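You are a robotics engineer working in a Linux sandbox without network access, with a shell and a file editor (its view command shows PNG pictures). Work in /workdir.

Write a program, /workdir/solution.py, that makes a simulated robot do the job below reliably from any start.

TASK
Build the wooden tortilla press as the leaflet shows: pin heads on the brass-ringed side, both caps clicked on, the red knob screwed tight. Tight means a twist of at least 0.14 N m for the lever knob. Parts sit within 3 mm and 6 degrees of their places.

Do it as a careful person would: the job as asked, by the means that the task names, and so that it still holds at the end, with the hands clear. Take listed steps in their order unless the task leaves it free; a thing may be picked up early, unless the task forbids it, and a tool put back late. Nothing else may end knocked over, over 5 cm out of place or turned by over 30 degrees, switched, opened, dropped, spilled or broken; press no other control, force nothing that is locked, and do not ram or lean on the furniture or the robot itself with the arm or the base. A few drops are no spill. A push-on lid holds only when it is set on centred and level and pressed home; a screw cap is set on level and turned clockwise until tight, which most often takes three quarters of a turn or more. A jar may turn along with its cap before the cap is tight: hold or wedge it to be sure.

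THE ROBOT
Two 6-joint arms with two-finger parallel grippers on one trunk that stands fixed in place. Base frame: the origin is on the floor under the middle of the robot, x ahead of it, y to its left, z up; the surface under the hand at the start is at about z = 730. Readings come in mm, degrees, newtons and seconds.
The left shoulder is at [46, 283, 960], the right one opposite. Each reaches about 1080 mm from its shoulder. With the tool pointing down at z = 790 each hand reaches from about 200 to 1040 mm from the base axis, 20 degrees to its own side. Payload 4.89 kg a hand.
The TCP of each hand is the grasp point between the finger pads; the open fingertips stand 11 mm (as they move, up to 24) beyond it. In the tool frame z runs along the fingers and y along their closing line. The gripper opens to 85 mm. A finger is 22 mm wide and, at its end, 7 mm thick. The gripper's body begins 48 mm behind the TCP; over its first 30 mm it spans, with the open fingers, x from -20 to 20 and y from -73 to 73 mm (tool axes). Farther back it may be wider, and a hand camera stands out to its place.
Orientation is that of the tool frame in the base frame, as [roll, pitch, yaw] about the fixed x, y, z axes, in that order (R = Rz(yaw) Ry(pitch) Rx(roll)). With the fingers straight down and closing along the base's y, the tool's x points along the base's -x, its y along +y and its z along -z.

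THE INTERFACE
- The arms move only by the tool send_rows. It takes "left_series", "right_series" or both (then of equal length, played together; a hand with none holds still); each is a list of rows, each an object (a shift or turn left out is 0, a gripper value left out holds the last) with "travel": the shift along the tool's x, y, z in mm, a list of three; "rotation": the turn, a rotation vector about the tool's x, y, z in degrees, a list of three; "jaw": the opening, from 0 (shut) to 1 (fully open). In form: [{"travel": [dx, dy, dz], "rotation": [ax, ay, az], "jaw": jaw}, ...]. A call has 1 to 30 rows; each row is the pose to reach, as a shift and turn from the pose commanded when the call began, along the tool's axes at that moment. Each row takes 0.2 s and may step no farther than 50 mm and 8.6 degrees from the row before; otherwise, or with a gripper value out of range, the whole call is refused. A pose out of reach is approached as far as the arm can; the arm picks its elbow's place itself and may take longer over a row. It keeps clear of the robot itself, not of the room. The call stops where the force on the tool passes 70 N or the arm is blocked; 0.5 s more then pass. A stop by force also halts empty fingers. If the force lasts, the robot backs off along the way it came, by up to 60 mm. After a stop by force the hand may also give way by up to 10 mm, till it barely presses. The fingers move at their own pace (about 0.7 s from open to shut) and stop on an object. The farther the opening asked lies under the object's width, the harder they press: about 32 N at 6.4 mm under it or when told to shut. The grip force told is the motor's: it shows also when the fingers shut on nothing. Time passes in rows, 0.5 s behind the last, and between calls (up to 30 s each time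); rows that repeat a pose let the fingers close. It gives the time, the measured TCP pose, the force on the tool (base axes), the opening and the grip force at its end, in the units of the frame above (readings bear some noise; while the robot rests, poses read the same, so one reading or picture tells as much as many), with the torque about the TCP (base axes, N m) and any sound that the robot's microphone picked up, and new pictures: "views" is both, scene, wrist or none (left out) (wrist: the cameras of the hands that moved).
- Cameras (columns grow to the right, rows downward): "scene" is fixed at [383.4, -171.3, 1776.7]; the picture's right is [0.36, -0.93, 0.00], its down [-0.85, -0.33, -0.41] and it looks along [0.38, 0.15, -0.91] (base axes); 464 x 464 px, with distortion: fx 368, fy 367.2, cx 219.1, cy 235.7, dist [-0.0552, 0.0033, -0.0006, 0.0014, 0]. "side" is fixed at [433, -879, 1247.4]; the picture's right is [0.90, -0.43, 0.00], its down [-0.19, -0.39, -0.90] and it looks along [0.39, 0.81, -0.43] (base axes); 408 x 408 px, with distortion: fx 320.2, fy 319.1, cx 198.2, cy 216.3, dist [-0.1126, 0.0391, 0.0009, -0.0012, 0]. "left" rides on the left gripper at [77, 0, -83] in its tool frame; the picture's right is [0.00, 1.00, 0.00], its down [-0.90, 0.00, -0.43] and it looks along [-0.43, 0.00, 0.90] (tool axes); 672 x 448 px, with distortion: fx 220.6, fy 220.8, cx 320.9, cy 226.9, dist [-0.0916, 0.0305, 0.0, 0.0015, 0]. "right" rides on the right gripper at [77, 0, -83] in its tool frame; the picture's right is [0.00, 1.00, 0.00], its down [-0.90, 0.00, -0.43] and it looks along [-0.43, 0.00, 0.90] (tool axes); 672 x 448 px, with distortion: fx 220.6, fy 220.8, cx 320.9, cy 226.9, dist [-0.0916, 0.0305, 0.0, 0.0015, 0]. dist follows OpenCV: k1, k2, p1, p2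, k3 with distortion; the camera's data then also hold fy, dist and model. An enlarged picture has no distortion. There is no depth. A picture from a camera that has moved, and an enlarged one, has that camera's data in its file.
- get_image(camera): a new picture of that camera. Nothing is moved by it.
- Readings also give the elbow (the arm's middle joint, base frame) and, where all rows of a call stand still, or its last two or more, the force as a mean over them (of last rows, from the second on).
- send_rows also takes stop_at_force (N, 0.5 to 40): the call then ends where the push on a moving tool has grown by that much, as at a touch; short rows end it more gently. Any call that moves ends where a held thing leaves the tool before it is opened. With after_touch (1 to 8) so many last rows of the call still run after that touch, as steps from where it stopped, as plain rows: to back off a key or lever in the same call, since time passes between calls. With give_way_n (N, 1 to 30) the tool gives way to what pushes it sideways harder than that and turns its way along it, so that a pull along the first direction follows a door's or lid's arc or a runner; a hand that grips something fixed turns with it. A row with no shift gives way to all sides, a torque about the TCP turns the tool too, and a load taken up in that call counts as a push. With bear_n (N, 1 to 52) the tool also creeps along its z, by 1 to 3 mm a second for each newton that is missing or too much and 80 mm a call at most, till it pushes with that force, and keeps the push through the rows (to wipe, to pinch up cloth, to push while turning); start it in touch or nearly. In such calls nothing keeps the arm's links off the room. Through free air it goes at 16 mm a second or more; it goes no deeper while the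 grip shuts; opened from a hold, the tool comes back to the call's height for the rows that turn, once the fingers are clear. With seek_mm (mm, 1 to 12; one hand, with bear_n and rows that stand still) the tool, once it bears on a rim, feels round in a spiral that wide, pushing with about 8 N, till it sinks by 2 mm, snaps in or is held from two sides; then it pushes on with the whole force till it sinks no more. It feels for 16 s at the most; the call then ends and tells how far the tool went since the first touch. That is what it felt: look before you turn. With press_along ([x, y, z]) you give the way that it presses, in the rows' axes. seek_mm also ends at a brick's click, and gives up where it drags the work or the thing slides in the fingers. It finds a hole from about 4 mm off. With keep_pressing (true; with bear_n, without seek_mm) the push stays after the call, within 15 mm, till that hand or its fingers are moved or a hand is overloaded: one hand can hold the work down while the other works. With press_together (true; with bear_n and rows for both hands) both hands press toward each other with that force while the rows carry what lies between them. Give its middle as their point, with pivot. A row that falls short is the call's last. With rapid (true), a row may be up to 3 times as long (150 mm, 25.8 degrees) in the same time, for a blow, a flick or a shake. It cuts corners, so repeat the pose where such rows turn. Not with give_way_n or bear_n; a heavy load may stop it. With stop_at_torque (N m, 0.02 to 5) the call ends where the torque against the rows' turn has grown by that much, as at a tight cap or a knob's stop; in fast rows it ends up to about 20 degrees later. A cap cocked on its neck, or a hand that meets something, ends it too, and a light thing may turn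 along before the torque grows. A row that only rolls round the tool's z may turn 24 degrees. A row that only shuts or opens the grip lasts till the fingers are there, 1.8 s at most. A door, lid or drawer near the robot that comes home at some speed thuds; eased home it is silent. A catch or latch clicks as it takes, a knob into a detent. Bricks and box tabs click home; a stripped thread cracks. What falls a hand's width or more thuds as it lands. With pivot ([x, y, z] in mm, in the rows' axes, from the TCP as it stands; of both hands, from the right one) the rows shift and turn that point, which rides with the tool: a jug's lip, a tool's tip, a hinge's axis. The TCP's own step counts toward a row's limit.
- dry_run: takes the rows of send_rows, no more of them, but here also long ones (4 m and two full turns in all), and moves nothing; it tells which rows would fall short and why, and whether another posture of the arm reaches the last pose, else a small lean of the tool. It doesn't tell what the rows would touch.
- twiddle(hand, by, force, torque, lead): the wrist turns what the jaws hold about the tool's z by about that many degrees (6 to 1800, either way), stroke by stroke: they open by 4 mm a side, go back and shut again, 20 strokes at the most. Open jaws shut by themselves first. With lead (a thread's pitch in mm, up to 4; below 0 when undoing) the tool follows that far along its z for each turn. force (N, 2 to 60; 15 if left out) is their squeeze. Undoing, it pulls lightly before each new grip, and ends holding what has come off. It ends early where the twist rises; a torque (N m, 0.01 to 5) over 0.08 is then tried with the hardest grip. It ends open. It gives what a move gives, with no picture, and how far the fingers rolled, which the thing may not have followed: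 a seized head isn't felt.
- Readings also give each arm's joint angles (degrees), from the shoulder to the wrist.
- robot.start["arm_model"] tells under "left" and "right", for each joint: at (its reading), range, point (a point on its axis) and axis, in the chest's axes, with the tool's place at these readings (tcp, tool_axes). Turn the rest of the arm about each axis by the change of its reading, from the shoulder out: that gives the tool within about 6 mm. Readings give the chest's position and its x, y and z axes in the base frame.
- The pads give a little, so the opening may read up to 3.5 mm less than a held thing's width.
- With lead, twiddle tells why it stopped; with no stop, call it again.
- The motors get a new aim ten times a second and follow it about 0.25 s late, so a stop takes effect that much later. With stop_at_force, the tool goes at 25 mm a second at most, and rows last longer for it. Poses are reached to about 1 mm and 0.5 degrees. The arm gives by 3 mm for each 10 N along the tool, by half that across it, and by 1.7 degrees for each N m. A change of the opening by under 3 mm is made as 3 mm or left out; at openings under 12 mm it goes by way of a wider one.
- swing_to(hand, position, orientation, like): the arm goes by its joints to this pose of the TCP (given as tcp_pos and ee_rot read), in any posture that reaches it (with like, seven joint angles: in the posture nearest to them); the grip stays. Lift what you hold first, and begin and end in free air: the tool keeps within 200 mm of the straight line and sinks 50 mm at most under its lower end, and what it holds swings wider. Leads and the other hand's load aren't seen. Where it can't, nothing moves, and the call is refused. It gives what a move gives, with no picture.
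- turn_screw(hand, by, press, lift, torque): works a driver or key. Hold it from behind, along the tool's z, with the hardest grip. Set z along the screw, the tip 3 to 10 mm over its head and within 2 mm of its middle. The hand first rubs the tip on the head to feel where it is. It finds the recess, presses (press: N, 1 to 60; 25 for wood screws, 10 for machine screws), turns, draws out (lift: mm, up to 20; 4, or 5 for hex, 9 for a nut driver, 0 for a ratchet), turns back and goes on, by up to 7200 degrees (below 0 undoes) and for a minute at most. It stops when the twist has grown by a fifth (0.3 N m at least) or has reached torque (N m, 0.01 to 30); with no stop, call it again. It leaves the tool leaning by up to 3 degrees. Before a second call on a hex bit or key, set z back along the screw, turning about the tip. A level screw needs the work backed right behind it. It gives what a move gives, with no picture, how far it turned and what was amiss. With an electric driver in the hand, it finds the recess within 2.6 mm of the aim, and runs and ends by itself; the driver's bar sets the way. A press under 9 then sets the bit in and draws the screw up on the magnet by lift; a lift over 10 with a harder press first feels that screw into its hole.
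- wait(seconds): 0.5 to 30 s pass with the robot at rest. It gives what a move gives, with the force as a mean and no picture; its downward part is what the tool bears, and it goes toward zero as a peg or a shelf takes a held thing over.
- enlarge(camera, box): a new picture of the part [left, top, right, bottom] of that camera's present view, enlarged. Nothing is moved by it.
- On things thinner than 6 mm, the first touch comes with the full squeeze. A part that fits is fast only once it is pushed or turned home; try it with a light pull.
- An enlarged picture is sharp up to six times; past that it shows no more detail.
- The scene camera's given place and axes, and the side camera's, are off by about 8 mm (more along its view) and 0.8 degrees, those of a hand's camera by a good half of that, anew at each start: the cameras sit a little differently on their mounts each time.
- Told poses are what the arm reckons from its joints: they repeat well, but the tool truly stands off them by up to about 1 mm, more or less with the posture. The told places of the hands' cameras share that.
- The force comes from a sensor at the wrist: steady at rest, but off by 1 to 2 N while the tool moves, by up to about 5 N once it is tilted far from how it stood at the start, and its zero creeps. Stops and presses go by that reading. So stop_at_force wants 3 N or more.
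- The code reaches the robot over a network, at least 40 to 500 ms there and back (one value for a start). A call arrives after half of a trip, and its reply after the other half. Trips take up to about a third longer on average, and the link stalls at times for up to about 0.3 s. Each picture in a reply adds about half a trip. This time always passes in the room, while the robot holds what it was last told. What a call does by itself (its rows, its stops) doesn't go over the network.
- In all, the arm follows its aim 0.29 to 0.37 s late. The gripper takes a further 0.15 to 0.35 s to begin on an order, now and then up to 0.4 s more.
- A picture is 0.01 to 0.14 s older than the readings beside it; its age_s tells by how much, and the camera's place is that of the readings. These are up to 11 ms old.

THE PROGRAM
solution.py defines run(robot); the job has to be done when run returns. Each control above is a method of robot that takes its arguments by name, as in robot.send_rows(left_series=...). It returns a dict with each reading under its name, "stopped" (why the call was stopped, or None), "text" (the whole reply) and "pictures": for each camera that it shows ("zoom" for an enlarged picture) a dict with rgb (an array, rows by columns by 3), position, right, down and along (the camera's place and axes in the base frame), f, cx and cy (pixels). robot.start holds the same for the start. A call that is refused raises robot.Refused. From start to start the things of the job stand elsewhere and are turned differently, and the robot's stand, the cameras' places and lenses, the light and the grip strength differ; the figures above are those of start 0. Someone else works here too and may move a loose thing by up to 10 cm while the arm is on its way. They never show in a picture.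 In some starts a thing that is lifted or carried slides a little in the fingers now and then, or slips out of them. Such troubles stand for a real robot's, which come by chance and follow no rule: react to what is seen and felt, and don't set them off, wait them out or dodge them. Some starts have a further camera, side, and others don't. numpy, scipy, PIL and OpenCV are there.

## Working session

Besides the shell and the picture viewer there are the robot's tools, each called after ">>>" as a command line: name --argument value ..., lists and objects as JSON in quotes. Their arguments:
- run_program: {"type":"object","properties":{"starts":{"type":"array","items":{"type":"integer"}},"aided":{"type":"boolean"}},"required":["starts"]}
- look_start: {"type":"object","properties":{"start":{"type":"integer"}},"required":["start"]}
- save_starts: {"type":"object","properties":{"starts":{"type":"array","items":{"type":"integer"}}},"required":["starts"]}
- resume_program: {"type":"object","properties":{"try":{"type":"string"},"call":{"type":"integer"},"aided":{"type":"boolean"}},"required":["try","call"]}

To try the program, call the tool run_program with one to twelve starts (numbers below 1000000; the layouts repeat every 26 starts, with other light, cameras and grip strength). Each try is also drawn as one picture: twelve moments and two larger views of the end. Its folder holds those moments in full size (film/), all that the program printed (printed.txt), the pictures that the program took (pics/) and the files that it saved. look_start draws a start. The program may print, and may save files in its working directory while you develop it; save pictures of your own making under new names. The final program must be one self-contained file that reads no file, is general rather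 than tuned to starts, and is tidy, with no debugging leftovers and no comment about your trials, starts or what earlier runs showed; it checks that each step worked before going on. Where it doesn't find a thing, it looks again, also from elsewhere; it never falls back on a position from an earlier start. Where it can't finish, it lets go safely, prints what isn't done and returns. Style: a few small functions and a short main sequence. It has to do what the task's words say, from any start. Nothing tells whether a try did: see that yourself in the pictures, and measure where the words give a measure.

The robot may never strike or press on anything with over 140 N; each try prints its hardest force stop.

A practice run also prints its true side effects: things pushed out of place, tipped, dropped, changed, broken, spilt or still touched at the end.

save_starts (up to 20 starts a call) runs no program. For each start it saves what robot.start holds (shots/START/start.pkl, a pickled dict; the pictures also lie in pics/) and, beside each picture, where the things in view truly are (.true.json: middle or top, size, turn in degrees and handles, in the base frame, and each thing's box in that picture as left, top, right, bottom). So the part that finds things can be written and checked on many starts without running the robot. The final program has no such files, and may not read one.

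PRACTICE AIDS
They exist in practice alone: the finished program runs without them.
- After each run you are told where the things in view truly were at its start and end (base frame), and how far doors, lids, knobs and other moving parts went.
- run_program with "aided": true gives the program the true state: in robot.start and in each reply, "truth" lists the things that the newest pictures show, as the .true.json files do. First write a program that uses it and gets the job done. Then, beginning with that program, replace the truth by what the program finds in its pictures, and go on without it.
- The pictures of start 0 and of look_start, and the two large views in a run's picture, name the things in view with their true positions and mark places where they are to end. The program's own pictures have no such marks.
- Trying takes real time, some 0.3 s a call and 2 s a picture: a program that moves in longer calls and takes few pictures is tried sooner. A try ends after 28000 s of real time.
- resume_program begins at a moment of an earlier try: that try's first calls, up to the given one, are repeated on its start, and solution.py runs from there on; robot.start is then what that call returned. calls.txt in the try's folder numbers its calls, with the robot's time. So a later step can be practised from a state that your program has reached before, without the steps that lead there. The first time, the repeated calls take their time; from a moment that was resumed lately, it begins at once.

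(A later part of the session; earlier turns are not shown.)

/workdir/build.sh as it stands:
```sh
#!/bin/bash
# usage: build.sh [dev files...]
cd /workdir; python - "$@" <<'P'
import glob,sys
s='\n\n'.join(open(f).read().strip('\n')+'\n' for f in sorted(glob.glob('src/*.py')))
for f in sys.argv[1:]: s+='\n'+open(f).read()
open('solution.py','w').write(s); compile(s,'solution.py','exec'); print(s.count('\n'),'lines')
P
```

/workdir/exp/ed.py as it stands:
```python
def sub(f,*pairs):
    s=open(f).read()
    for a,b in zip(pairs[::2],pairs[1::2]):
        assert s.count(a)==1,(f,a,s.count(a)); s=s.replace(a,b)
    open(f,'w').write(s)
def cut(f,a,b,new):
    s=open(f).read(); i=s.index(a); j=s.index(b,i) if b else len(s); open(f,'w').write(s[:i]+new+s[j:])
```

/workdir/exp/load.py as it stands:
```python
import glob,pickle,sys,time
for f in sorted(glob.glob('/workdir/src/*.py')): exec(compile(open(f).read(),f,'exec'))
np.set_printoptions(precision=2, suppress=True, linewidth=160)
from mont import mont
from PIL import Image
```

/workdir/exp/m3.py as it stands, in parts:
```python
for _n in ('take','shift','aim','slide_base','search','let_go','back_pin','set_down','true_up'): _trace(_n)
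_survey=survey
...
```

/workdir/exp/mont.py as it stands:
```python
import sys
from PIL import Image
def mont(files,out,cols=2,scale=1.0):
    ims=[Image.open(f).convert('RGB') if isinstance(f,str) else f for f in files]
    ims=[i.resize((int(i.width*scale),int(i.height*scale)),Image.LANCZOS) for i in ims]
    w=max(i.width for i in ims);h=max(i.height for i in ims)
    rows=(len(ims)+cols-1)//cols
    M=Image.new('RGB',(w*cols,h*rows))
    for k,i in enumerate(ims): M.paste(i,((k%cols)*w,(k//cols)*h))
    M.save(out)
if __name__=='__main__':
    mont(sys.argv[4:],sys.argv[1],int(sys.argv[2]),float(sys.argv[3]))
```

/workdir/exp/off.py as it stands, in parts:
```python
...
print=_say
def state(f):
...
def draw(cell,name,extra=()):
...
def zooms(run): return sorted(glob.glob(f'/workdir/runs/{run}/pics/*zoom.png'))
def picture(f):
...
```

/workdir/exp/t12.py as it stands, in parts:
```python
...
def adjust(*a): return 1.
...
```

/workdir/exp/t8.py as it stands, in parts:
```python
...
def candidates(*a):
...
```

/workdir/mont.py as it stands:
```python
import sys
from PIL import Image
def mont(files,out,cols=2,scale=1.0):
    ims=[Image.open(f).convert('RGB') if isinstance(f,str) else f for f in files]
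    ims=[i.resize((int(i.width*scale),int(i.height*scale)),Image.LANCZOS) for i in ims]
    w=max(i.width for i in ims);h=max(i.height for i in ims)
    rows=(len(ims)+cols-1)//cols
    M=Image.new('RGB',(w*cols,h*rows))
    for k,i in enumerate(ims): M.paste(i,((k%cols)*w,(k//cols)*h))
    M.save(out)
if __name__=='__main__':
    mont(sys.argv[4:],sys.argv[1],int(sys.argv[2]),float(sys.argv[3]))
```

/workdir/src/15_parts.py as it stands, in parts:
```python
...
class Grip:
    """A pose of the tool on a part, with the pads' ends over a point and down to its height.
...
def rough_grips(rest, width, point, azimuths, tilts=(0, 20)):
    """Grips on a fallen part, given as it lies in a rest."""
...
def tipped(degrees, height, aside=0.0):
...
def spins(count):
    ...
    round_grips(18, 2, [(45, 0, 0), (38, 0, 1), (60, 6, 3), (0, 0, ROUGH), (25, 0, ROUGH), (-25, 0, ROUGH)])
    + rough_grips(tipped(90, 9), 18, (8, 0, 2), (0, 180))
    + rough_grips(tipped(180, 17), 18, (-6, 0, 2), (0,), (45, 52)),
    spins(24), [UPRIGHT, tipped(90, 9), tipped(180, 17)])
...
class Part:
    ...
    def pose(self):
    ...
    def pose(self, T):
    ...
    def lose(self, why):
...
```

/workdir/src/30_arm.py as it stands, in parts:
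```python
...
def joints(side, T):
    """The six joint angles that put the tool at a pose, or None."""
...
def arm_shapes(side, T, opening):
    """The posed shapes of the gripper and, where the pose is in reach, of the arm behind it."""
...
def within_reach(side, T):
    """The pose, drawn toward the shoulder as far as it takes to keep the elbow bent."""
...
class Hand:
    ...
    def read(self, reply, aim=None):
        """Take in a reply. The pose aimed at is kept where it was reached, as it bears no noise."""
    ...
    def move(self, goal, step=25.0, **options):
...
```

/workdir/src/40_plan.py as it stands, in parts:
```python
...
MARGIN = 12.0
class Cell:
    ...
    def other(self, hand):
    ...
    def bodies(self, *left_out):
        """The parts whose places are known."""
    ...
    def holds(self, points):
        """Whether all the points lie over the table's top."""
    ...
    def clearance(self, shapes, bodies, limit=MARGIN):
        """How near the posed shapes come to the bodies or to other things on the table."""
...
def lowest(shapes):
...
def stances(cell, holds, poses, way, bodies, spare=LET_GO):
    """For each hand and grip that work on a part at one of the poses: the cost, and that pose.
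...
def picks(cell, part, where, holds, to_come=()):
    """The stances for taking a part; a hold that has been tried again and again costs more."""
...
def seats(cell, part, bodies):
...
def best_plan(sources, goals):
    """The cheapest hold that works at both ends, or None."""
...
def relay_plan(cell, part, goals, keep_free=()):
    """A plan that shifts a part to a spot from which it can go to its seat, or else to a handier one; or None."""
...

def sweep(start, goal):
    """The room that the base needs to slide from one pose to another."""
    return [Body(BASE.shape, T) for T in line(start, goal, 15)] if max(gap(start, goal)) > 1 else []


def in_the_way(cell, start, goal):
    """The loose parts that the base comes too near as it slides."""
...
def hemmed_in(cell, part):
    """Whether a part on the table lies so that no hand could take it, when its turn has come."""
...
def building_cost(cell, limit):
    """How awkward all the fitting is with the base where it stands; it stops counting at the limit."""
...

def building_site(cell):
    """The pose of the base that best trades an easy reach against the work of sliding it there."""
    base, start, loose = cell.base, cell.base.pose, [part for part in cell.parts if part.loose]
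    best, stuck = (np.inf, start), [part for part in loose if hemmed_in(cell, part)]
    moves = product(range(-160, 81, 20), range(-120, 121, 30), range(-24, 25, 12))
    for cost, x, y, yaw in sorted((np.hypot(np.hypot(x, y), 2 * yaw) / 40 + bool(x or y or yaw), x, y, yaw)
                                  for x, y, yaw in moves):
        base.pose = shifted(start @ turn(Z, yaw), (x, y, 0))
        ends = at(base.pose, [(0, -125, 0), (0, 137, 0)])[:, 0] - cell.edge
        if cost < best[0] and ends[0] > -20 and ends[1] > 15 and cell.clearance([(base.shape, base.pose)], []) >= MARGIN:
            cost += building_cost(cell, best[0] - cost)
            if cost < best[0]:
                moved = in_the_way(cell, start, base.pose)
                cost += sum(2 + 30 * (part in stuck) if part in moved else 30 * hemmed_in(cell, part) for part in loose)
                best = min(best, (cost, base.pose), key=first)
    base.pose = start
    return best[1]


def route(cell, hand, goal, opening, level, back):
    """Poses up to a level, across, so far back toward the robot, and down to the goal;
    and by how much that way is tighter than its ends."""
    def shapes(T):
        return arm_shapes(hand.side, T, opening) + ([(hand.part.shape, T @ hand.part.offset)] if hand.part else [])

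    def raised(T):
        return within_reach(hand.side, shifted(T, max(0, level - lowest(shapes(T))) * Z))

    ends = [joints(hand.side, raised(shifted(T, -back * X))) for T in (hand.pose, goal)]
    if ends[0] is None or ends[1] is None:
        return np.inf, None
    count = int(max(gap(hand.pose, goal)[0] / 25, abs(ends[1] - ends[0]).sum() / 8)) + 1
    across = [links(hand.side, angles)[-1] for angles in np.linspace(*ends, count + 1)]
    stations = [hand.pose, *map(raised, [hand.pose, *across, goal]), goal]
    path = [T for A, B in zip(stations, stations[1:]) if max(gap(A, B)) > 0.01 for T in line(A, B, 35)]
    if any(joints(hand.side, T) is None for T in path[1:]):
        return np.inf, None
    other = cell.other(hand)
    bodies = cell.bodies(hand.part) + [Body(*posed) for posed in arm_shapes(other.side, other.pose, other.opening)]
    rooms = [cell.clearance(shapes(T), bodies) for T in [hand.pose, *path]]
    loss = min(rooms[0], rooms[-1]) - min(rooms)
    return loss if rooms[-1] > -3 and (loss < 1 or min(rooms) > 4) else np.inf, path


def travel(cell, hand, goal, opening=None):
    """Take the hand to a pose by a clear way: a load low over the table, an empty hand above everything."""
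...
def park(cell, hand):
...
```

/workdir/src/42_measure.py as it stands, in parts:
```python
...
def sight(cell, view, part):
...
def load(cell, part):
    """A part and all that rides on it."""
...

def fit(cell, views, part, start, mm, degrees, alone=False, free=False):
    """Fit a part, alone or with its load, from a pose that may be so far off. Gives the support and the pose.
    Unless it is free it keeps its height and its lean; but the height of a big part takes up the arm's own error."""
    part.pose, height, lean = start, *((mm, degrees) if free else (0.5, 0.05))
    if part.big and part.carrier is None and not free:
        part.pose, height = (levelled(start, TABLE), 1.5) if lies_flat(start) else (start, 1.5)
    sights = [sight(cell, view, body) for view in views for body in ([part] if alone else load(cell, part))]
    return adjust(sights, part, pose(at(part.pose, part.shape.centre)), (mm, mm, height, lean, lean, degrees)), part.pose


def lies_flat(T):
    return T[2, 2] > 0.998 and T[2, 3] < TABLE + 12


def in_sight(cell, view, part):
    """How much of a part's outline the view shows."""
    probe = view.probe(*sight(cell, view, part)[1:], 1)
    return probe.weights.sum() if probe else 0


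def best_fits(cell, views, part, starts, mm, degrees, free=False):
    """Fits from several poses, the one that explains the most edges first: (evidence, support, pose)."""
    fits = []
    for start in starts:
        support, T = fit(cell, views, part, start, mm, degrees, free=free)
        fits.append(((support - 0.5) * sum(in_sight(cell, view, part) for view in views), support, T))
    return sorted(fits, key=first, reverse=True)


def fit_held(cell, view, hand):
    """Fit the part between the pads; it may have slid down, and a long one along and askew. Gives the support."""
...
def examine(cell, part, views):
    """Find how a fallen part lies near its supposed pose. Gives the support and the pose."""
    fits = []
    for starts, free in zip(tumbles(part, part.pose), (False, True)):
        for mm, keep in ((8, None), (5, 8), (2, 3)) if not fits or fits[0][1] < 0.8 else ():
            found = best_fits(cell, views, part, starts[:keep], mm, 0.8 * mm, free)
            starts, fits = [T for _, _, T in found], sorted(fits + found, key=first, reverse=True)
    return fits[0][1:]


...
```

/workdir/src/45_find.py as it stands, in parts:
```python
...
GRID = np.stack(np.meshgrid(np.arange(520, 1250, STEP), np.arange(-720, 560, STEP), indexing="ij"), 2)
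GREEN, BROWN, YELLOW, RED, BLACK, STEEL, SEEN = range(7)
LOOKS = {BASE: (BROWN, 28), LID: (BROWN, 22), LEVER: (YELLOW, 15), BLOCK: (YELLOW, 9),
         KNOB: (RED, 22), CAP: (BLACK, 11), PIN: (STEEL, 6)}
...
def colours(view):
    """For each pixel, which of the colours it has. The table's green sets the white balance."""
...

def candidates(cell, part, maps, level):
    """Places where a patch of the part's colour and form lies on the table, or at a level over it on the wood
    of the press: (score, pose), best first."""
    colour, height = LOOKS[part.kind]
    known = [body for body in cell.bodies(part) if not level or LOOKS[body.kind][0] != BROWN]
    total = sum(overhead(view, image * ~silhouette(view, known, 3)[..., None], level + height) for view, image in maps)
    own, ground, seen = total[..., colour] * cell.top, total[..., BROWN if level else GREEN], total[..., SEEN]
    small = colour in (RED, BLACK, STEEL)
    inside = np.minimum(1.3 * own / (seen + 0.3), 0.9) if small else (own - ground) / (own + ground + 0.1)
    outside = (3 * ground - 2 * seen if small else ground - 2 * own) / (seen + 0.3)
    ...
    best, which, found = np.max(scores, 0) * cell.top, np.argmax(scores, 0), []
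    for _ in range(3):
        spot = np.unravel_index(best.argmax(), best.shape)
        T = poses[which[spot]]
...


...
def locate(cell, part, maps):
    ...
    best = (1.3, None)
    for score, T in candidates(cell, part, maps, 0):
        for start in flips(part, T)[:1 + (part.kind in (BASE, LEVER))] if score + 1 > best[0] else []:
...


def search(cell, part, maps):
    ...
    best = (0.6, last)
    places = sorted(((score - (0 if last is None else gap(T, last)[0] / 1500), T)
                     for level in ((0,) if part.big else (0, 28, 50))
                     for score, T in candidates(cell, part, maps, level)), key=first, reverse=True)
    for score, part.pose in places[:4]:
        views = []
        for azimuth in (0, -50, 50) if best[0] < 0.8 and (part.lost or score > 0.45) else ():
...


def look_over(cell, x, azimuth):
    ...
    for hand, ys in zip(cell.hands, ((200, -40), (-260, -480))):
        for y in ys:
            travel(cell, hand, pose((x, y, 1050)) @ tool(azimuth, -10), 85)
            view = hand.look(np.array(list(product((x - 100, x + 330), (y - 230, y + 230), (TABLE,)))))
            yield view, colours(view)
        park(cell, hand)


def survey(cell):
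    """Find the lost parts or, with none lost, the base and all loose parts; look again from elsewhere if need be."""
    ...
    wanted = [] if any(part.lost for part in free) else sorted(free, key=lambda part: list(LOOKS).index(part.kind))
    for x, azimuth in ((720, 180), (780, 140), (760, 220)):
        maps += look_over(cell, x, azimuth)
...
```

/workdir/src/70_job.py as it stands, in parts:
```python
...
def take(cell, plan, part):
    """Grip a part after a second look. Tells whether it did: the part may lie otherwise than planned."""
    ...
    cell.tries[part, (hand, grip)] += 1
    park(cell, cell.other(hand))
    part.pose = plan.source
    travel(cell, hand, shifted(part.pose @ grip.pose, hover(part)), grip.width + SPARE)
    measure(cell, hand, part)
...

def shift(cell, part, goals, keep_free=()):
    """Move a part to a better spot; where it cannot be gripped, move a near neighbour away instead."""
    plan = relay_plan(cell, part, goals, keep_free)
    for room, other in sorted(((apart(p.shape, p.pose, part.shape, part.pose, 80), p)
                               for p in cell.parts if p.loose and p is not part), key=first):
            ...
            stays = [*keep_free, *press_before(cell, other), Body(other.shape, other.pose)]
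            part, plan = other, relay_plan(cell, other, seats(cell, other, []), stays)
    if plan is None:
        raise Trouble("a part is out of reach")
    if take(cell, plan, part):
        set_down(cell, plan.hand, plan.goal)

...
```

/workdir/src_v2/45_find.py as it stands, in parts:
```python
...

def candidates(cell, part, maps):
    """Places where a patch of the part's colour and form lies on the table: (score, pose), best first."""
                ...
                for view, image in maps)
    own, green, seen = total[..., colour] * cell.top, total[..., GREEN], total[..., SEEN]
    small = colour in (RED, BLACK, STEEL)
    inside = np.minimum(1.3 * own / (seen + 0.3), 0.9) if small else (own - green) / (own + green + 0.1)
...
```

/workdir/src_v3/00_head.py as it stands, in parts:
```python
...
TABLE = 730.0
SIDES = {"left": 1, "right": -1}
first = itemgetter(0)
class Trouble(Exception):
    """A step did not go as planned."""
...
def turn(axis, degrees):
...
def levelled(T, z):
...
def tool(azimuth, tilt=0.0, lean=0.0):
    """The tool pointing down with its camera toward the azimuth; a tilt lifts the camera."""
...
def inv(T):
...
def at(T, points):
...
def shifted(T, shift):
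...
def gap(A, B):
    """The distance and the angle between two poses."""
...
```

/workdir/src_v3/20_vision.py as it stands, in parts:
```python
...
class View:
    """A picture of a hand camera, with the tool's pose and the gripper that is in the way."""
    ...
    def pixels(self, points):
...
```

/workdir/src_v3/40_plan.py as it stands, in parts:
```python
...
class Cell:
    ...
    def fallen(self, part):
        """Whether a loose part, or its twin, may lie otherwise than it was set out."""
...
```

```bash
cd /workdir && ls runs/030_start1/*.pkl runs/030_start5/*.pkl | tr '\n' ' '; ./lg.sh 030_start3 165 260 | cut -c1-170; python mont.py v/m.png 3 0.6 runs/030_start1/o020.png runs/030_start1/o022.png runs/030_start3/o062.png runs/030_start3/o063.png runs/030_start5/o009.png runs/030_start5/o010.png
```

```text
runs/030_start1/state105.pkl runs/030_start1/state128.pkl runs/030_start1/state165.pkl runs/030_start1/state178.pkl runs/030_start1/state216.pkl runs/030_start1/state220.pkl runs/030_start1/state267.pkl runs/030_start1/state270.pkl runs/030_start1/state317.pkl runs/030_start1/state320.pkl runs/030_start1/state368.pkl runs/030_start1/state371.pkl runs/030_start1/state41.pkl runs/030_start1/state418.pkl runs/030_start1/state57.pkl runs/030_start1/state86.pkl runs/030_start5/state120.pkl runs/030_start5/state156.pkl runs/030_start5/state159.pkl runs/030_start5/state164.pkl runs/030_start5/state179.pkl runs/030_start5/state191.pkl runs/030_start5/state222.pkl runs/030_start5/state225.pkl runs/030_start5/state228.pkl runs/030_start5/state233.pkl runs/030_start5/state259.pkl runs/030_start5/state295.pkl runs/030_start5/state298.pkl runs/030_start5/state303.pkl runs/030_start5/state318.pkl runs/030_start5/state329.pkl runs/030_start5/state365.pkl runs/030_start5/state368.pkl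 runs/030_start5/state373.pkl runs/030_start5/state399.pkl runs/030_start5/state438.pkl runs/030_start5/state464.pkl runs/030_start5/state477.pkl runs/030_start5/state55.pkl runs/030_start5/state79.pkl runs/030_start5/state93.pkl #165 {8} r p[706.6 -400.1 754.9] F[-2.3 -0.1 1.8] w34.0
Setback: the lid cap slipped out of the fingers
>> #169 let_go
== checkpoint survey call 173
>> #188 search lid cap
examined lid cap 3 views sup 0.8 at [717. -272. 736.] tilt 90 off [0.7 0.4 2.5] t90
o019
>> #198 slide_base
>> #198 take [right cost 0.0 grip 0.0 to [763.4 -149.4 729.5]] base
fit o020 f427 base sup 0.9 [0.1 0.3 -0.8 -0.0 0.0 -0.0]
measured base err [1.2 0.6 0.4] t0 /0
#203 {8} r p[619.7 -185.8 842.2] F[0. 0. 1.3] w78.8
#205 {20} r p[664.3 -113.3 842.5] F[-2.9 -2. 0.5] w63.6
>> #207 inspect
fit o021 f378 base sup 0.9 [-1.0 -1.3 -0.3 -0.0 -0.0 1.1]
measured base err [1.4 1. -0.2] t0 /0
fit o021 f378 base sup 0.9 [0.1 -0.1 -0.2 -0.0 -0.0 -0.0]
fit o021 f378 lid sup 0.9 [-0.2 0.2 -0.2 -0.0 0. 0.0]
lies lid [-0.0 -0.2 -0.0] true [0.7 0.3]
== checkpoint click_cap lid cap call 210
>> #210 shift lid cap
Setback: a part is out of reach
>> #210 let_go
== checkpoint survey call 213
>> #228 slide_base
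>> #228 take [left cost 0.0 grip 0.0 to [741.7 -148.5 729.5]] base
fit o022 f421 base sup 0.7 [-1.1 3.5 -0.7 0.0 0. 0.0]
measured base err [-1.4 1.6 0.2] t0 /0
#234 {8} l p[666. -114.6 843.3] F[0. -0.7 0.3] w78.8
#236 {20} l p[651.7 -96.3 843.2] F[2.7 -4.2 -0.4] w63.3
>> #238 inspect
fit o023 f375 base sup 0.9 [2.5 -1.6 -0.8 -0.0 -0.0 0.5]
measured base err [2. 0.9 0.3] t0 /0
fit o023 f375 base sup 0.8 [0.0 0.0 -0.8 -0.0 -0.0 -0.0]
fit o023 f375 lid sup 0.9 [0.0 -0.2 -0.0 -0. -0. 0.0]
lies lid [-0.0 -0.4 -0.0] true [0.3 -0.1]
== checkpoint click_cap lid cap call 242
>> #242 shift lid cap
>> #242 take [left cost 4.0 grip 0.0 to [700. 40. 730.]] lid cap
fit o024 f1282 lid cap sup 0.9 [0.3 -0.6 -0.4 -0. -0. 0.0]
measured lid cap err [-0.6 0.7 -0.1] t0 /0
#249 {8} l p[726.7 0.1 755.1] F[1.8 0.1 -1.6] w34.4
>> #250 set_down left
#252 {12} l p[704.7 49.6 755.2] F[1.7 -0.5 -0.5] w17.8
>> #254 take [right cost 3.4 grip 0.0 to [813.1 -230.8 792.1]] lid cap
fit o025 f1292 lid cap sup 0.9 [-0.0 0.2 -0.1 -0. -0. -0.0]
measured lid cap err [-0.1 0.7 -0.3] t0 /0
```

View /workdir/v/m.png

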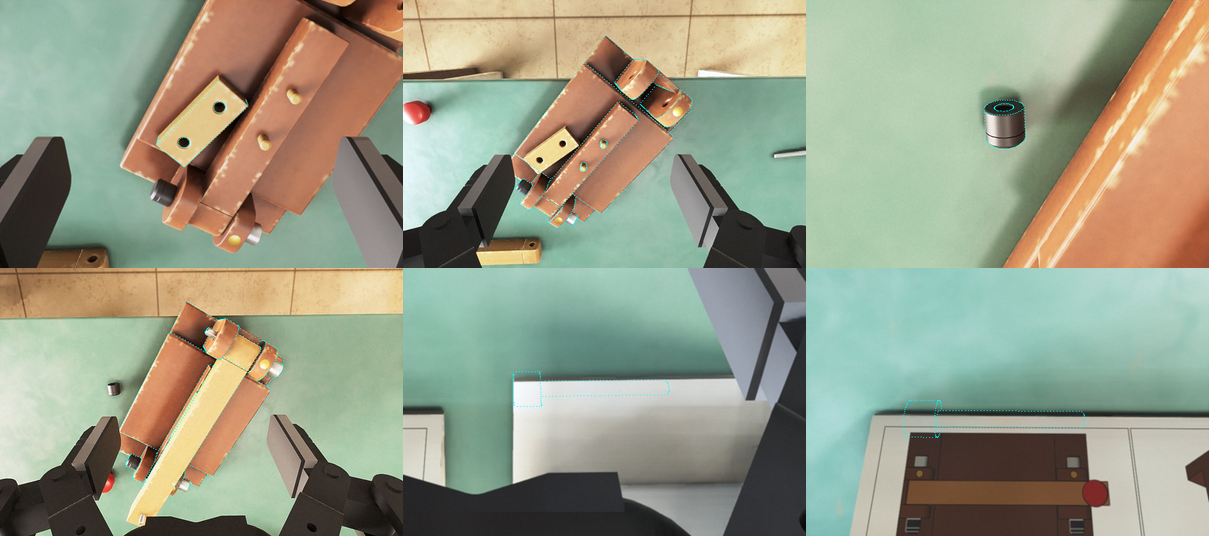

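```bash
cd /workdir && export OMP_NUM_THREADS=1 OPENBLAS_NUM_THREADS=1; cat > /tmp/d.py <<'E'
exec(open('/workdir/exp/off.py').read())
cell=state('runs/030_start5/state120.pkl')
for h in cell.hands: print(h.side,h.pose[:3,3],joints(h.side,h.pose),h.opening, cell.clearance(arm_shapes(h.side,h.pose,85),[]))
for h in cell.hands:
    goal=pose((440, 520 * SIDES[h.side], 1030)) @ tool(180)
    print([ (lambda r:(round(r[0],1),r[1] is None))(route(cell,h,goal,85,l,b)) for b in (0,40,90) for l in (160,100,40,260)])
h=cell.hands[1]; goal=np.array([[-0.95, 0.0, -0.14, 879.12], [0.0, 1.0, 0.0, -119.23], [0.14, 0.0, -0.95, 901.94], [0.0, 0.0, 0.0, 1.0]]); goal=pose(goal[:3,3])@tool(180,10)
print([ (lambda r:(round(r[0],1),r[1] is None))(route(cell,h,goal,85,l,b)) for b in (0,40,90) for l in (160,100,40,260)])
draw(cell,'v/d.png',[s for h in cell.hands for s in arm_shapes(h.side,h.pose,85)])
E
python /tmp/d.py; cat exp/cases.py | head -30; cat exp/n3.py | head -30
```

```text
left [ 440.  520. 1030.] [ 34.68 -15.01 119.56  90.     0.   -34.68] 84.8 12.0
right [ 867.09 -125.65  901.99] [-12.65  69.18  14.45  98.09   5.59 -36.63] 85.0 12.0
[(0.0, False), (0.0, False), (0.0, False), (0.0, False), (0.0, False), (0.0, False), (0.0, False), (0.0, False), (0.0, False), (0.0, False), (0.0, False), (0.0, False)]
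[(0.0, False), (0.0, False), (0.0, False), (0.0, False), (0.0, False), (0.0, False), (0.0, False), (0.0, False), (0.0, False), (0.0, False), (0.0, False), (0.0, False)]
[(inf, True), (inf, True), (inf, True), (inf, True), (inf, True), (inf, True), (inf, True), (inf, True), (inf, True), (inf, True), (inf, True), (inf, True)]
exec(open('/workdir/exp/off.py').read()); adjust=_adjust
def cases(pat='*'):
    for f in sorted(glob.glob('/workdir/runs/029_*/case*.pkl')):
        d=pickle.load(open(f,'rb')); tag=f.split('start')[1].replace('/case',':')[:-4]
        if pat!='*' and not any(p in d['name'] or p==tag for p in pat.split(',')): continue
        cell=state(f.replace('case','state')); part=next(p for p in cell.parts if p.name==d['name'])
        un=lambda L:[View(p,Body(None,m),o) for p,m,o in L]
        yield tag,cell,part,d,un(d['views']),un(d['near'])
exec(open('/workdir/exp/cases.py').read())
for tag,cell,part,d,views,near in cases(sys.argv[1]):
    t=d['truth']; maps=[(v,colours(v)) for v in views]; part.pose=None
    C=sorted(((s,T,l) for l in ((0,) if part.big else (0,28,50)) for s,T in candidates(cell,part,maps,l)),key=first,reverse=True)
    print(tag,part.name,t['centre'][2],t['tilt'],*[f"{s:.2f}@{l}"+(f"*{np.linalg.norm(at(T,part.shape.centre)-t['centre']):.0f}" if np.linalg.norm(at(T,part.shape.centre)-t['centre'])<40 else '') for s,T,l in C[:6]])
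```

```bash
cd /workdir && export OMP_NUM_THREADS=1 OPENBLAS_NUM_THREADS=1; ls runs/030_start5/pics | grep png | sed -n 14,32p | tr '\n' ' '; cat > /tmp/d.py <<'E'
exec(open('/workdir/exp/off.py').read()); adjust=_adjust
cell=state('runs/030_start5/state93.pkl'); part=cell.parts[2]; print(part.pose[:3,3],at(part.pose,part.shape.centre))
Z_=zooms('030_start5'); P=[picture(f) for f in Z_]
for i,(f,p) in enumerate(zip(Z_,P)):
    if 12<i<34: print(i,f[-14:],np.round(p['position']),round(p['f']))
E
python /tmp/d.py
```

```text
059_zoom.png 071_zoom.png 076_zoom.png 083_zoom.png 086_zoom.png 100_zoom.png 104_zoom.png 120_zoom.png 123_zoom.png 129_zoom.png 132_zoom.png 139_zoom.png 143_zoom.png 147_zoom.png 151_zoom.png 154_zoom.png 158_zoom.png 162_zoom.png 165_zoom.png [838.45   5.81 791.21] [835.23 -23.52 791.21]
13 s/086_zoom.png [ 647. -101.  995.] 261
14 s/100_zoom.png [ 598. -108. 1065.] 372
15 s/104_zoom.png [758. 296. 862.] 740
16 s/120_zoom.png [ 630.  200. 1118.] 386
17 s/123_zoom.png [ 630.  -39. 1120.] 386
18 s/129_zoom.png [ 631. -259. 1118.] 391
19 s/132_zoom.png [ 630. -480. 1118.] 391
20 s/139_zoom.png [782. -89. 998.] 908
21 s/143_zoom.png [828.   1. 996.] 601
22 s/147_zoom.png [ 828. -173.  997.] 681
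23 s/151_zoom.png [ 835. -446. 1048.] 963
24 s/154_zoom.png [ 872. -357. 1047.] 619
25 s/158_zoom.png [ 877. -535. 1048.] 615
26 s/162_zoom.png [ 711.  259. 1118.] 294
27 s/165_zoom.png [ 711.   18. 1118.] 294
28 s/170_zoom.png [ 711. -202. 1116.] 294
29 s/173_zoom.png [ 710. -422. 1119.] 294
30 s/180_zoom.png [785. -87. 997.] 890
31 s/183_zoom.png [828.   4. 997.] 601
32 s/187_zoom.png [ 824. -172.  997.] 685
33 s/191_zoom.png [ 691.  143. 1117.] 294
```

```bash
cd /workdir && export OMP_NUM_THREADS=1 OPENBLAS_NUM_THREADS=1; cat > /tmp/d.py <<'E'
exec(open('/workdir/exp/off.py').read()); adjust=_adjust
cell=state('runs/030_start5/state93.pkl'); part=cell.parts[2]; last=part.pose; part.pose=None
Z_=zooms('030_start5'); V=[View(picture(Z_[i]),cell.hands[i>17].mount,85) for i in (16,17,18,19)]
maps=[(v,colours(v)) for v in V]
for l in (0,28,50): print(l,[(round(float(s),2),at(T,part.shape.centre).round()) for s,T in candidates(cell,part,maps,l)])
ims=[]
for v,m in maps[:3]:
    u,w=v.pixels(np.array([[836,-34,758.]]))[0].round().astype(int); u=min(max(u,100),571); w=min(max(w,70),377)
    c=lambda im:cv2.resize(im[w-70:w+70,u-100:u+100],None,fx=2,fy=2)
    ims.append(np.vstack([c(v.picture['rgb']),c((m[...,[BROWN,GREEN,STEEL]]*255).astype(np.uint8))]))
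Image.fromarray(np.hstack(ims)).save('v/m.png')
E
python /tmp/d.py
```

```text
0 [(0.78, array([1080.,  -68.,  737.])), (0.78, array([1042.,  -30.,  737.])), (0.77, array([1042.,   72.,  737.]))]
28 [(0.5, array([1035., -450.,  765.])), (0.46, array([1038., -485.,  765.])), (0.41, array([1032., -415.,  765.]))]
50 [(0.54, array([1010., -448.,  787.])), (0.48, array([1012., -482.,  787.])), (0.4, array([1015., -318.,  787.]))]
```

View /workdir/v/m.png

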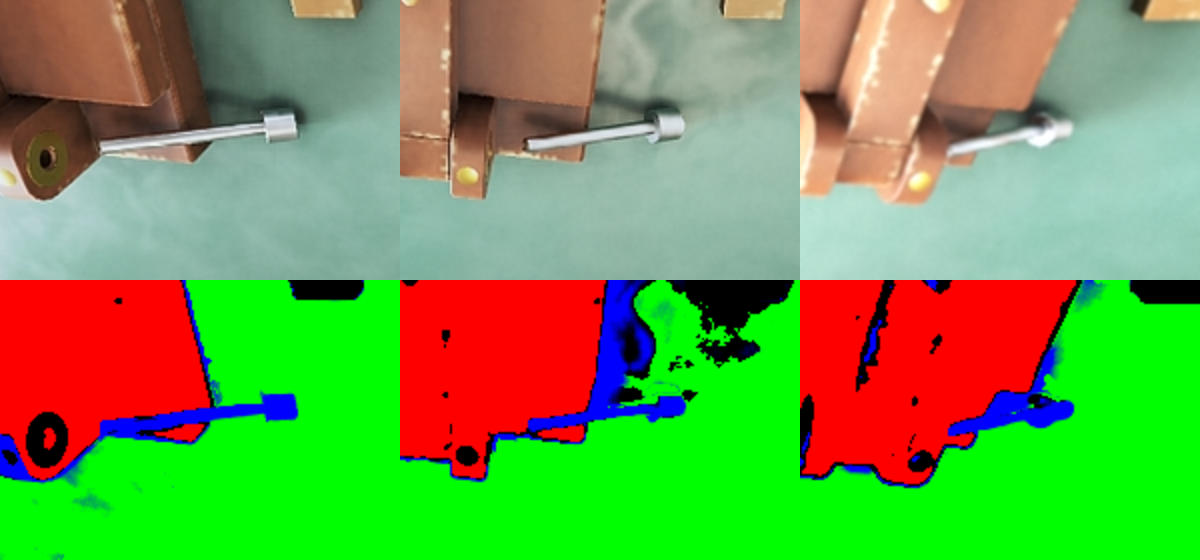

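```bash
cd /workdir && cat > /tmp/e.py <<'E'
exec(open('exp/ed.py').read())
sub('src/45_find.py',
'''def candidates(cell, part, maps, level):
    """Places where a patch of the part's colour and form lies on the table, or at a level over it on the wood
    of the press: (score, pose), best first."""
''','''def candidates(cell, part, maps, level=0, last=None):
    """Places where a patch of the part's colour and form lies on the table, or at a level over it on the wood
    of the press: (score, pose), best first. Places far from its last pose score less."""
''',
"total[..., BROWN if level else GREEN], total[..., SEEN]","total[..., GREEN], total[..., SEEN]\n    ground = ground + total[..., BROWN] if level else ground",
"""    for _ in range(3):
        spot""","""    if last is not None:
        best -= np.interp(np.linalg.norm(GRID - at(last, part.shape.centre)[:2], axis=2), (50, 200, 600), (0, 0.3, 0.4))
    for _ in range(3):
        spot""",
"candidates(cell, part, maps, 0):","candidates(cell, part, maps):",
'''    places = sorted(((score - (0 if last is None else gap(T, last)[0] / 1500), T)
                     for level in ((0,) if part.big else (0, 28, 50))
                     for score, T in candidates(cell, part, maps, level)), key=first, reverse=True)
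    for score, part.pose in places[:4]:
''','''    levels = (0,) if part.big else (0, 25, 50)
    places = [place for level in levels for place in candidates(cell, part, maps, level, last)]
    for score, part.pose in sorted(places, key=first, reverse=True)[:5]:
''',
'''        for y in ys:
            travel(cell, hand, pose((x, y, 1050)) @ tool(azimuth, -10), 85)''','''        park(cell, cell.other(hand))
        for y in ys:
            travel(cell, hand, within_reach(hand.side, pose((x, y, 1050)) @ tool(azimuth, -10)), 85)''',
"""            yield view, colours(view)
        park(cell, hand)
""","""            yield view, colours(view)
""")
sub('src/15_parts.py',"""    + rough_grips(tipped(90, 9), 18, (8, 0, 2), (0, 180))
""","""    + rough_grips(tipped(90, 9), 18, (8, 0, 2), (0, 180)) + rough_grips(tipped(90, 9), 17, (8.5, 0, 2), (90, -90))
""")
sub('exp/n3.py',"part.pose=None\n","last=part.pose; part.pose=None\n","(0,28,50)) for s,T in candidates(cell,part,maps,l))","(0,25,50)) for s,T in candidates(cell,part,maps,l,last))")
E
python /tmp/e.py; export OMP_NUM_THREADS=1 OPENBLAS_NUM_THREADS=1; sed -i 's/(0,28,50)/(0,25,50)/; s/maps,l)/maps,l,last)/' /tmp/d.py; python /tmp/d.py; timeout 500 python exp/n3.py '*'
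```

```text
0 [(0.68, array([842.,  10., 737.])), (0.59, array([842., -28., 737.])), (0.54, array([875., -15., 737.]))]
25 [(0.83, array([830., -25., 762.])), (0.7, array([838., -58., 762.])), (0.67, array([828.,  10., 762.]))]
50 [(0.8, array([815., -15., 787.])), (0.66, array([822., -50., 787.])), (0.6, array([785., -32., 787.]))]
1:104 lid pin 737.0 94 0.97@0*5 0.90@25*28 0.74@25 0.73@50 0.72@0*38 0.71@50
1:146 lid cap 738.0 0 1.12@0*4 0.76@50 0.68@25*31 0.63@50 0.63@50 0.57@25*36
1:184 block 737.0 0 1.19@0*2 0.65@25*28 0.50@0 0.49@25 0.47@0*29 0.39@50
1:225 lever pin 737.0 94 0.94@0*4 0.87@25*28 0.74@50 0.74@25 0.68@0*39 0.67@25
1:268 lever cap 739.0 90 0.64@0*13 0.49@50 0.47@25 0.38@25 0.37@50 0.36@0
1:307 knob 745.0 0 1.04@0*4 0.85@25*33 0.71@25*37 0.65@25*37 0.62@50 0.59@50
1:351 lever 749.0 0 0.90@0*6 0.46@0 0.36@0
10:107 lid pin 737.0 94 0.97@0*4 0.75@25*31 0.73@0*37 0.68@50 0.67@25 0.67@25*32
10:177 block 787.0 180 1.13@50*0 0.55@25*26 0.47@0 0.45@50*30 0.44@25 0.41@50
10:216 lever pin 737.0 94 1.05@0*3 0.95@25*26 0.82@50 0.77@50 0.77@0*36 0.74@25
10:256 lever cap 738.0 180 0.57@0*5 0.48@25 0.45@50 0.44@25*28 0.42@50 0.41@50
10:297 knob 747.0 94 1.02@0*4 0.83@25*32 0.71@25*34 0.65@25 0.62@50 0.61@50
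10:339 lever 745.0 90 1.21@0*8 0.66@0 0.55@0
32:119 lid pin 804.0 0 0.68@50 0.65@25 0.64@25 0.62@25 0.61@50*35 0.61@50
32:161 lid cap 789.0 90 0.93@50*4 0.76@25*27 0.42@25*29 0.39@25 0.36@50 0.35@50*35
32:211 lever pin 737.0 94 1.01@0*4 0.76@0*30 0.73@25*29 0.70@50 0.67@0*38 0.62@50
32:255 lever cap 766.0 180 0.67@25*3 0.54@50*30 0.45@50*28 0.39@50 0.39@25 0.36@25
32:293 knob 747.0 94 0.82@25*31 0.72@0*5 0.55@25*31 0.53@25*28 0.45@50 0.44@50
32:335 lever 745.0 90 0.96@0*6 0.47@0 0.37@0
7:103 lid pin 737.0 94 0.94@0*5 0.87@0 0.84@25*27 0.81@25 0.69@50 0.67@0*39
7:146 lid cap 738.0 180 0.98@0*2 0.59@25*33 0.55@50 0.46@0*16 0.44@25 0.42@50
7:186 block 737.0 0 1.21@0*1 0.57@0*31 0.53@25*28 0.39@0*29 0.21@25 0.18@50
7:266 lever cap 739.0 90 1.13@0*3 0.84@25*26 0.77@50 0.73@50 0.58@25*29 0.58@50
7:304 knob 745.0 180 0.89@0*5 0.83@25*33 0.81@50 0.63@25*29 0.60@50 0.50@50
8:106 lid pin 737.0 94 0.94@0*2 0.86@25*28 0.74@50 0.71@25 0.70@0*36 0.69@50
8:148 lid cap 738.0 180 1.00@0*2 0.59@50 0.58@25*26 0.55@50 0.52@50 0.49@25*31
8:186 block 737.0 180 1.29@0*4 0.70@25*27 0.45@0*31 0.43@50 0.42@50 0.41@25
8:227 lever pin 737.0 94 0.98@0*3 0.92@25*25 0.78@50 0.71@25 0.71@0*35 0.69@25
8:280 knob 747.0 94 1.08@0*5 0.89@25*30 0.77@25*24 0.72@50 0.66@50 0.54@25*28
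8:324 lever 771.0 85 0.53@0*23 0.26@0 0.15@0
```

```bash
cd /workdir && cat > /tmp/e.py <<'E'
exec(open('exp/ed.py').read())
cut('src/42_measure.py','def fit(cell, views','def in_sight','''def lies_flat(T):
    return T[2, 2] > 0.998 and T[2, 3] < TABLE + 12


def settled(part, T):
    """A pose of the part that is nearly on the table, put right on it."""
    low = lowest([(part.shape, T)])
    return levelled(T, TABLE) if lies_flat(T) else shifted(T, -low * Z) if low < 4 else T


def fit(cell, views, part, start, mm, degrees, alone=False, free=False):
    """Fit a part, alone or with its load, from a pose that may be so far off. Gives the support and the pose.
    Unless it is free it keeps its height and its lean; but the height of a big part takes up the arm's own error."""
    height, lean = (mm, degrees) if free else (1.5 if part.big and not part.carrier else 0.5, 0.05)
    part.pose = start if free else settled(part, start)
    sights = [sight(cell, view, body) for view in views for body in ([part] if alone else load(cell, part))]
    return adjust(sights, part, pose(at(part.pose, part.shape.centre)), (mm, mm, height, lean, lean, degrees)), part.pose


''')
sub('src/42_measure.py',"    return fits[0][1:]\n","    return fits[0][1], settled(part, fits[0][2])\n")
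sub('src/45_find.py','''    places = [place for level in levels for place in candidates(cell, part, maps, level, last)]
''','''    places = [(score, T) for level in levels for score, T in candidates(cell, part, maps, level, last)
              if not level or cell.clearance([(part.shape, T)], cell.bodies()) < MARGIN]
''')
sub('src/40_plan.py','def sweep(start, goal):','''def drag_way(cell, part):
    """The short way over the surface that best takes a part to where it can be gripped."""
    def cost(way):
        passing = [(part.shape, shifted(part.pose, k * way + 3 * Z)) for k in (0.3, 0.6, 1)]
        if cell.clearance(passing, cell.bodies(part)) < -1 or not cell.holds(at(passing[-1][1], part.shape.corners)):
            return np.inf
        options = picks(cell, part, shifted(part.pose, way), product(cell.hands, part.kind.grips))
        room = cell.clearance(passing[-1:], cell.bodies(part), 50)
        return min(map(first, options.values()), default=100) + (np.linalg.norm(way) - room) / 20

    return min((at(spin, length * X) for spin in spins(12) for length in (20, 35, 55)), key=cost)


def sweep(start, goal):''')
sub('src/70_job.py','''def shift(cell, part, goals, keep_free=()):
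    """Move a part to a better spot; where it cannot be gripped, move a near neighbour away instead."""
    plan = relay_plan(cell, part, goals, keep_free)
''','''def drag(cell, part):
    """Draw a part along with the shut fingertips on its top."""
    centre = at(part.pose, part.shape.centre)
    top = pose((*centre[:2], at(part.pose, part.shape.corners)[:, 2].max()))
    touches = product(cell.hands, [Grip(tool(0, tilt), 0, (0, 0, 0), tilt / 10) for tilt in (0, 20, 40)])
    options = stances(cell, touches, [top @ spin for spin in spins(12)], 40 * Z, cell.bodies(part), 0)
    plan, way = best_plan(options, options), drag_way(cell, part)
    if plan is None:
        raise Trouble(f"the {part.name} is out of reach")
    hand, touch, part.lost = plan.hand, plan.source @ plan.grip.pose, True
    park(cell, cell.other(hand))
    travel(cell, hand, shifted(touch, 25 * Z), 0)
    hand.move(shifted(touch, centre - top[:3, 3]), 3, stop_at_force=3)
    hand.move(shifted(hand.pose, way), 4, bear_n=4)
    part.pose = shifted(part.pose, way)
    hand.move(shifted(hand.pose, 40 * Z))
    part.lose("had to be dragged")


def shift(cell, part, goals, keep_free=()):
    """Move a part to a better spot; where it cannot be gripped, move a near neighbour away or else drag it."""
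    plan, moved = relay_plan(cell, part, goals, keep_free), part
''',"part, plan = other, relay_plan(cell, other, seats(cell, other, []), stays)","plan, moved = relay_plan(cell, other, seats(cell, other, []), stays), other",
'''        raise Trouble("a part is out of reach")
    if take(cell, plan, part):
''','''        drag(cell, part)
    if take(cell, plan, moved):
''')
sub('exp/m3.py',"'search',","'search','drag',")
E
python /tmp/e.py; cat exp/m5.py; cat > /tmp/d.py <<'E'
exec(open('/workdir/exp/off.py').read())
cell=state('runs/030_start1/state216.pkl'); p=cell.parts[4]; t=time.time(); w=drag_way(cell,p); print(w, w@cell.base.pose[:3,:3], time.time()-t, at(inv(cell.base.pose),p.pose[:3,3]))
try: shift(cell,p,seats(cell,p,cell.bodies(p)))
except Trouble as e: print(e)
p.lost=False
goals=seats(cell,p,cell.bodies(p)); print(best_plan(picks(cell,p,p.pose,goals),goals) is not None, relay_plan(cell,p,goals) is not None)
E
export OMP_NUM_THREADS=1 OPENBLAS_NUM_THREADS=1; python /tmp/d.py
```

```text
def run(robot):
    robot=_Spy(robot); cell=_load(robot,'/workdir/runs/022_start7/state40.pkl')
    base,lid,pin,cap,block,lever,pin2,cap2,knob=cell.parts
    hand,seat=fetch(cell,lid)
    for e in (0,2,-2,3,-3):
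        goal=aim(cell,hand,seat)@pose((e,0,0)); hand.bring(goal@pose((0,0,lid.run)))
        met=hand.follow([goal @ T @ inv(lid.offset) for T in way_in(lid, -9)], stop_at_force=14)
        s=(inv(goal)@lid.pose)[2,3]; b=base.pose
        hand.bring(goal@pose((0,0,lid.run)),8); hand.bring(base.pose@seat@pose((0,0,lid.run)))
        try: aim(cell,hand,seat)
        except Trouble as t:
            _say(e,t,s); set_down(cell,hand,hand.plan.source); inspect(cell); hand,seat=fetch(cell,lid); continue
        _say(e,met,round(s,1),'base moved',twist(inv(b)@base.pose)[[0,1,5]],'turned in grip',gap(inv(lid.offset),hand.plan.grip.pose))
[47.63 27.5   0.  ] [-51.41  19.54   0.02] 0.9122700691223145 [-20.05  22.83  49.84]
the block is out of reach
False False
```

```bash
cd /workdir && cat > /tmp/e.py <<'E'
exec(open('exp/ed.py').read())
cut('src/40_plan.py','def building_site(cell):','def route(','''def building_site(cell):
    """The pose of the base that best trades an easy reach against the work of sliding it there."""
    base, start, loose = cell.base, cell.base.pose, [part for part in cell.parts if part.loose]
    if any(lowest([(part.shape, part.pose)]) > 5 for part in loose):
        return start
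    best, stuck = (np.inf, start), [part for part in loose if hemmed_in(cell, part)]
    bother = 1 if cell.parts[1].loose else 6
    moves = product(range(-160, 81, 20), range(-120, 121, 30), range(-24, 25, 12))
    for cost, x, y, yaw in sorted((np.hypot(np.hypot(x, y), 2 * yaw) / 40 + bother * any((x, y, yaw)), x, y, yaw)
                                  for x, y, yaw in moves):
        base.pose = shifted(start @ turn(Z, yaw), (x, y, 0))
        near, far = at(base.pose, [(0, -125, 0), (0, 137, 0)])[:, 0] - cell.edge
        if cost < best[0] and near > -20 and far > 15 and cell.clearance([(base.shape, base.pose)], []) >= MARGIN:
            cost += building_cost(cell, best[0] - cost)
            if cost < best[0]:
                moved = in_the_way(cell, start, base.pose)
                cost += sum(2 + 30 * (part in stuck) if part in moved else 30 * hemmed_in(cell, part) for part in loose)
                best = min(best, (cost, base.pose), key=first)
    base.pose = start
    return best[1]


''')
E
python /tmp/e.py; sed -i 's/state216/state267/' /tmp/d.py; export OMP_NUM_THREADS=1 OPENBLAS_NUM_THREADS=1; python /tmp/d.py;  ./lg.sh 030_start1 218 268 x | cut -c1-250
```

```text
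[ 0. 20.  0.] [-15.47 -12.68   0.  ] 0.10468530654907227 [-419.51  149.45    0.21]
the block is out of reach
False False
== checkpoint survey call 220
found: base [1.3 0.6 -0.5] t0; block [-378.2 -285.4 49.9] t0; lever [2.6 0.3 0.2] t0; lever pin [2.1 -8.3 -0.] t94; lever cap [0.7 -1.2 -0.5] t0; knob [2.3 1. -0.3] t0;
>> #264 slide_base
>> #264 inspect
fit o023 f360 base sup 0.9 [-0.7 0.5 0.1 -0.0 -0.0 0.1]
measured base err [0.4 0.4 -0.6] t0 /0
fit o023 f360 base sup 0.8 [-0.1 0.0 -0.0 -0.0 -0.0 -0.0]
fit o023 f360 lid sup 0.9 [0.1 -0.0 0.3 -0. -0. 0.0]
lies lid [0.3 -0.5 -0.0] true [-0.1 0.2]
== checkpoint lay_on block call 267
>> #267 shift block
Setback: a part is out of reach
>> #267 let_go
```

```bash
cd /workdir && cat > /tmp/e.py <<'E'
exec(open('exp/ed.py').read())
sub('src/70_job.py','''    if plan is None:
        raise Trouble(f"the {part.name} is out of reach")
    hand, touch''','''    if plan is None:
        part.lose("is out of reach")
    hand, touch''')
cut('src/45_find.py','def survey(cell):','    for x, azimuth in','''def fallen(part):
    """Whether a part is known to lie otherwise than in its usual rest on the table."""
    T = part.pose
    return T is not None and (lowest([(part.shape, T)]) > 5 or abs(T[2, 2] - part.kind.rests[0][2, 2]) > 0.1)


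def survey(cell):
    """Find the lost parts or, with none lost, the base and all loose parts; look again from elsewhere if need be."""
    free, maps = [part for part in cell.parts if part.carrier is None], []
    wanted = [] if any(part.lost for part in free) else [part for part in free if not fallen(part)]
    wanted.sort(key=lambda part: list(LOOKS).index(part.kind))
''')
E
python /tmp/e.py; sed -i "s/state267.pkl');/state216.pkl'); cell.base.pose=state('runs\/030_start1\/state178.pkl').base.pose;/" /tmp/d.py; export OMP_NUM_THREADS=1 OPENBLAS_NUM_THREADS=1; python /tmp/d.py
```

```text
[-17.32 -10.     0.  ] [ 17.04 -10.47  -0.01] 5.814704895019531 [41.77 37.43 49.58]
   fit o020 f400 block sup 0.01 [-0. -0. -0. -0.  0.  0.]
the block is not where it was
False True
```

```bash
cd /workdir && for d in runs/030_*; do ls -l --time-style=full-iso $d/calls.txt $d/pics/000_scene.png $d/o001.png 2>/dev/null | awk '{print $7,$9}'; done; ./build.sh dev_common.py exp/m3.py exp/m6.py
```

```text
00:00:00.000000000 runs/030_start1/calls.txt
02:06:28.147951696 runs/030_start1/o001.png
00:00:00.000000000 runs/030_start1/pics/000_scene.png
00:00:00.000000000 runs/030_start3/calls.txt
02:06:29.691951762 runs/030_start3/o001.png
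00:00:00.000000000 runs/030_start3/pics/000_scene.png
00:00:00.000000000 runs/030_start5/calls.txt
02:06:55.215952838 runs/030_start5/o001.png
00:00:00.000000000 runs/030_start5/pics/000_scene.png
00:00:00.000000000 runs/030_start8/calls.txt
02:06:35.943952025 runs/030_start8/o001.png
00:00:00.000000000 runs/030_start8/pics/000_scene.png
1762 lines
```

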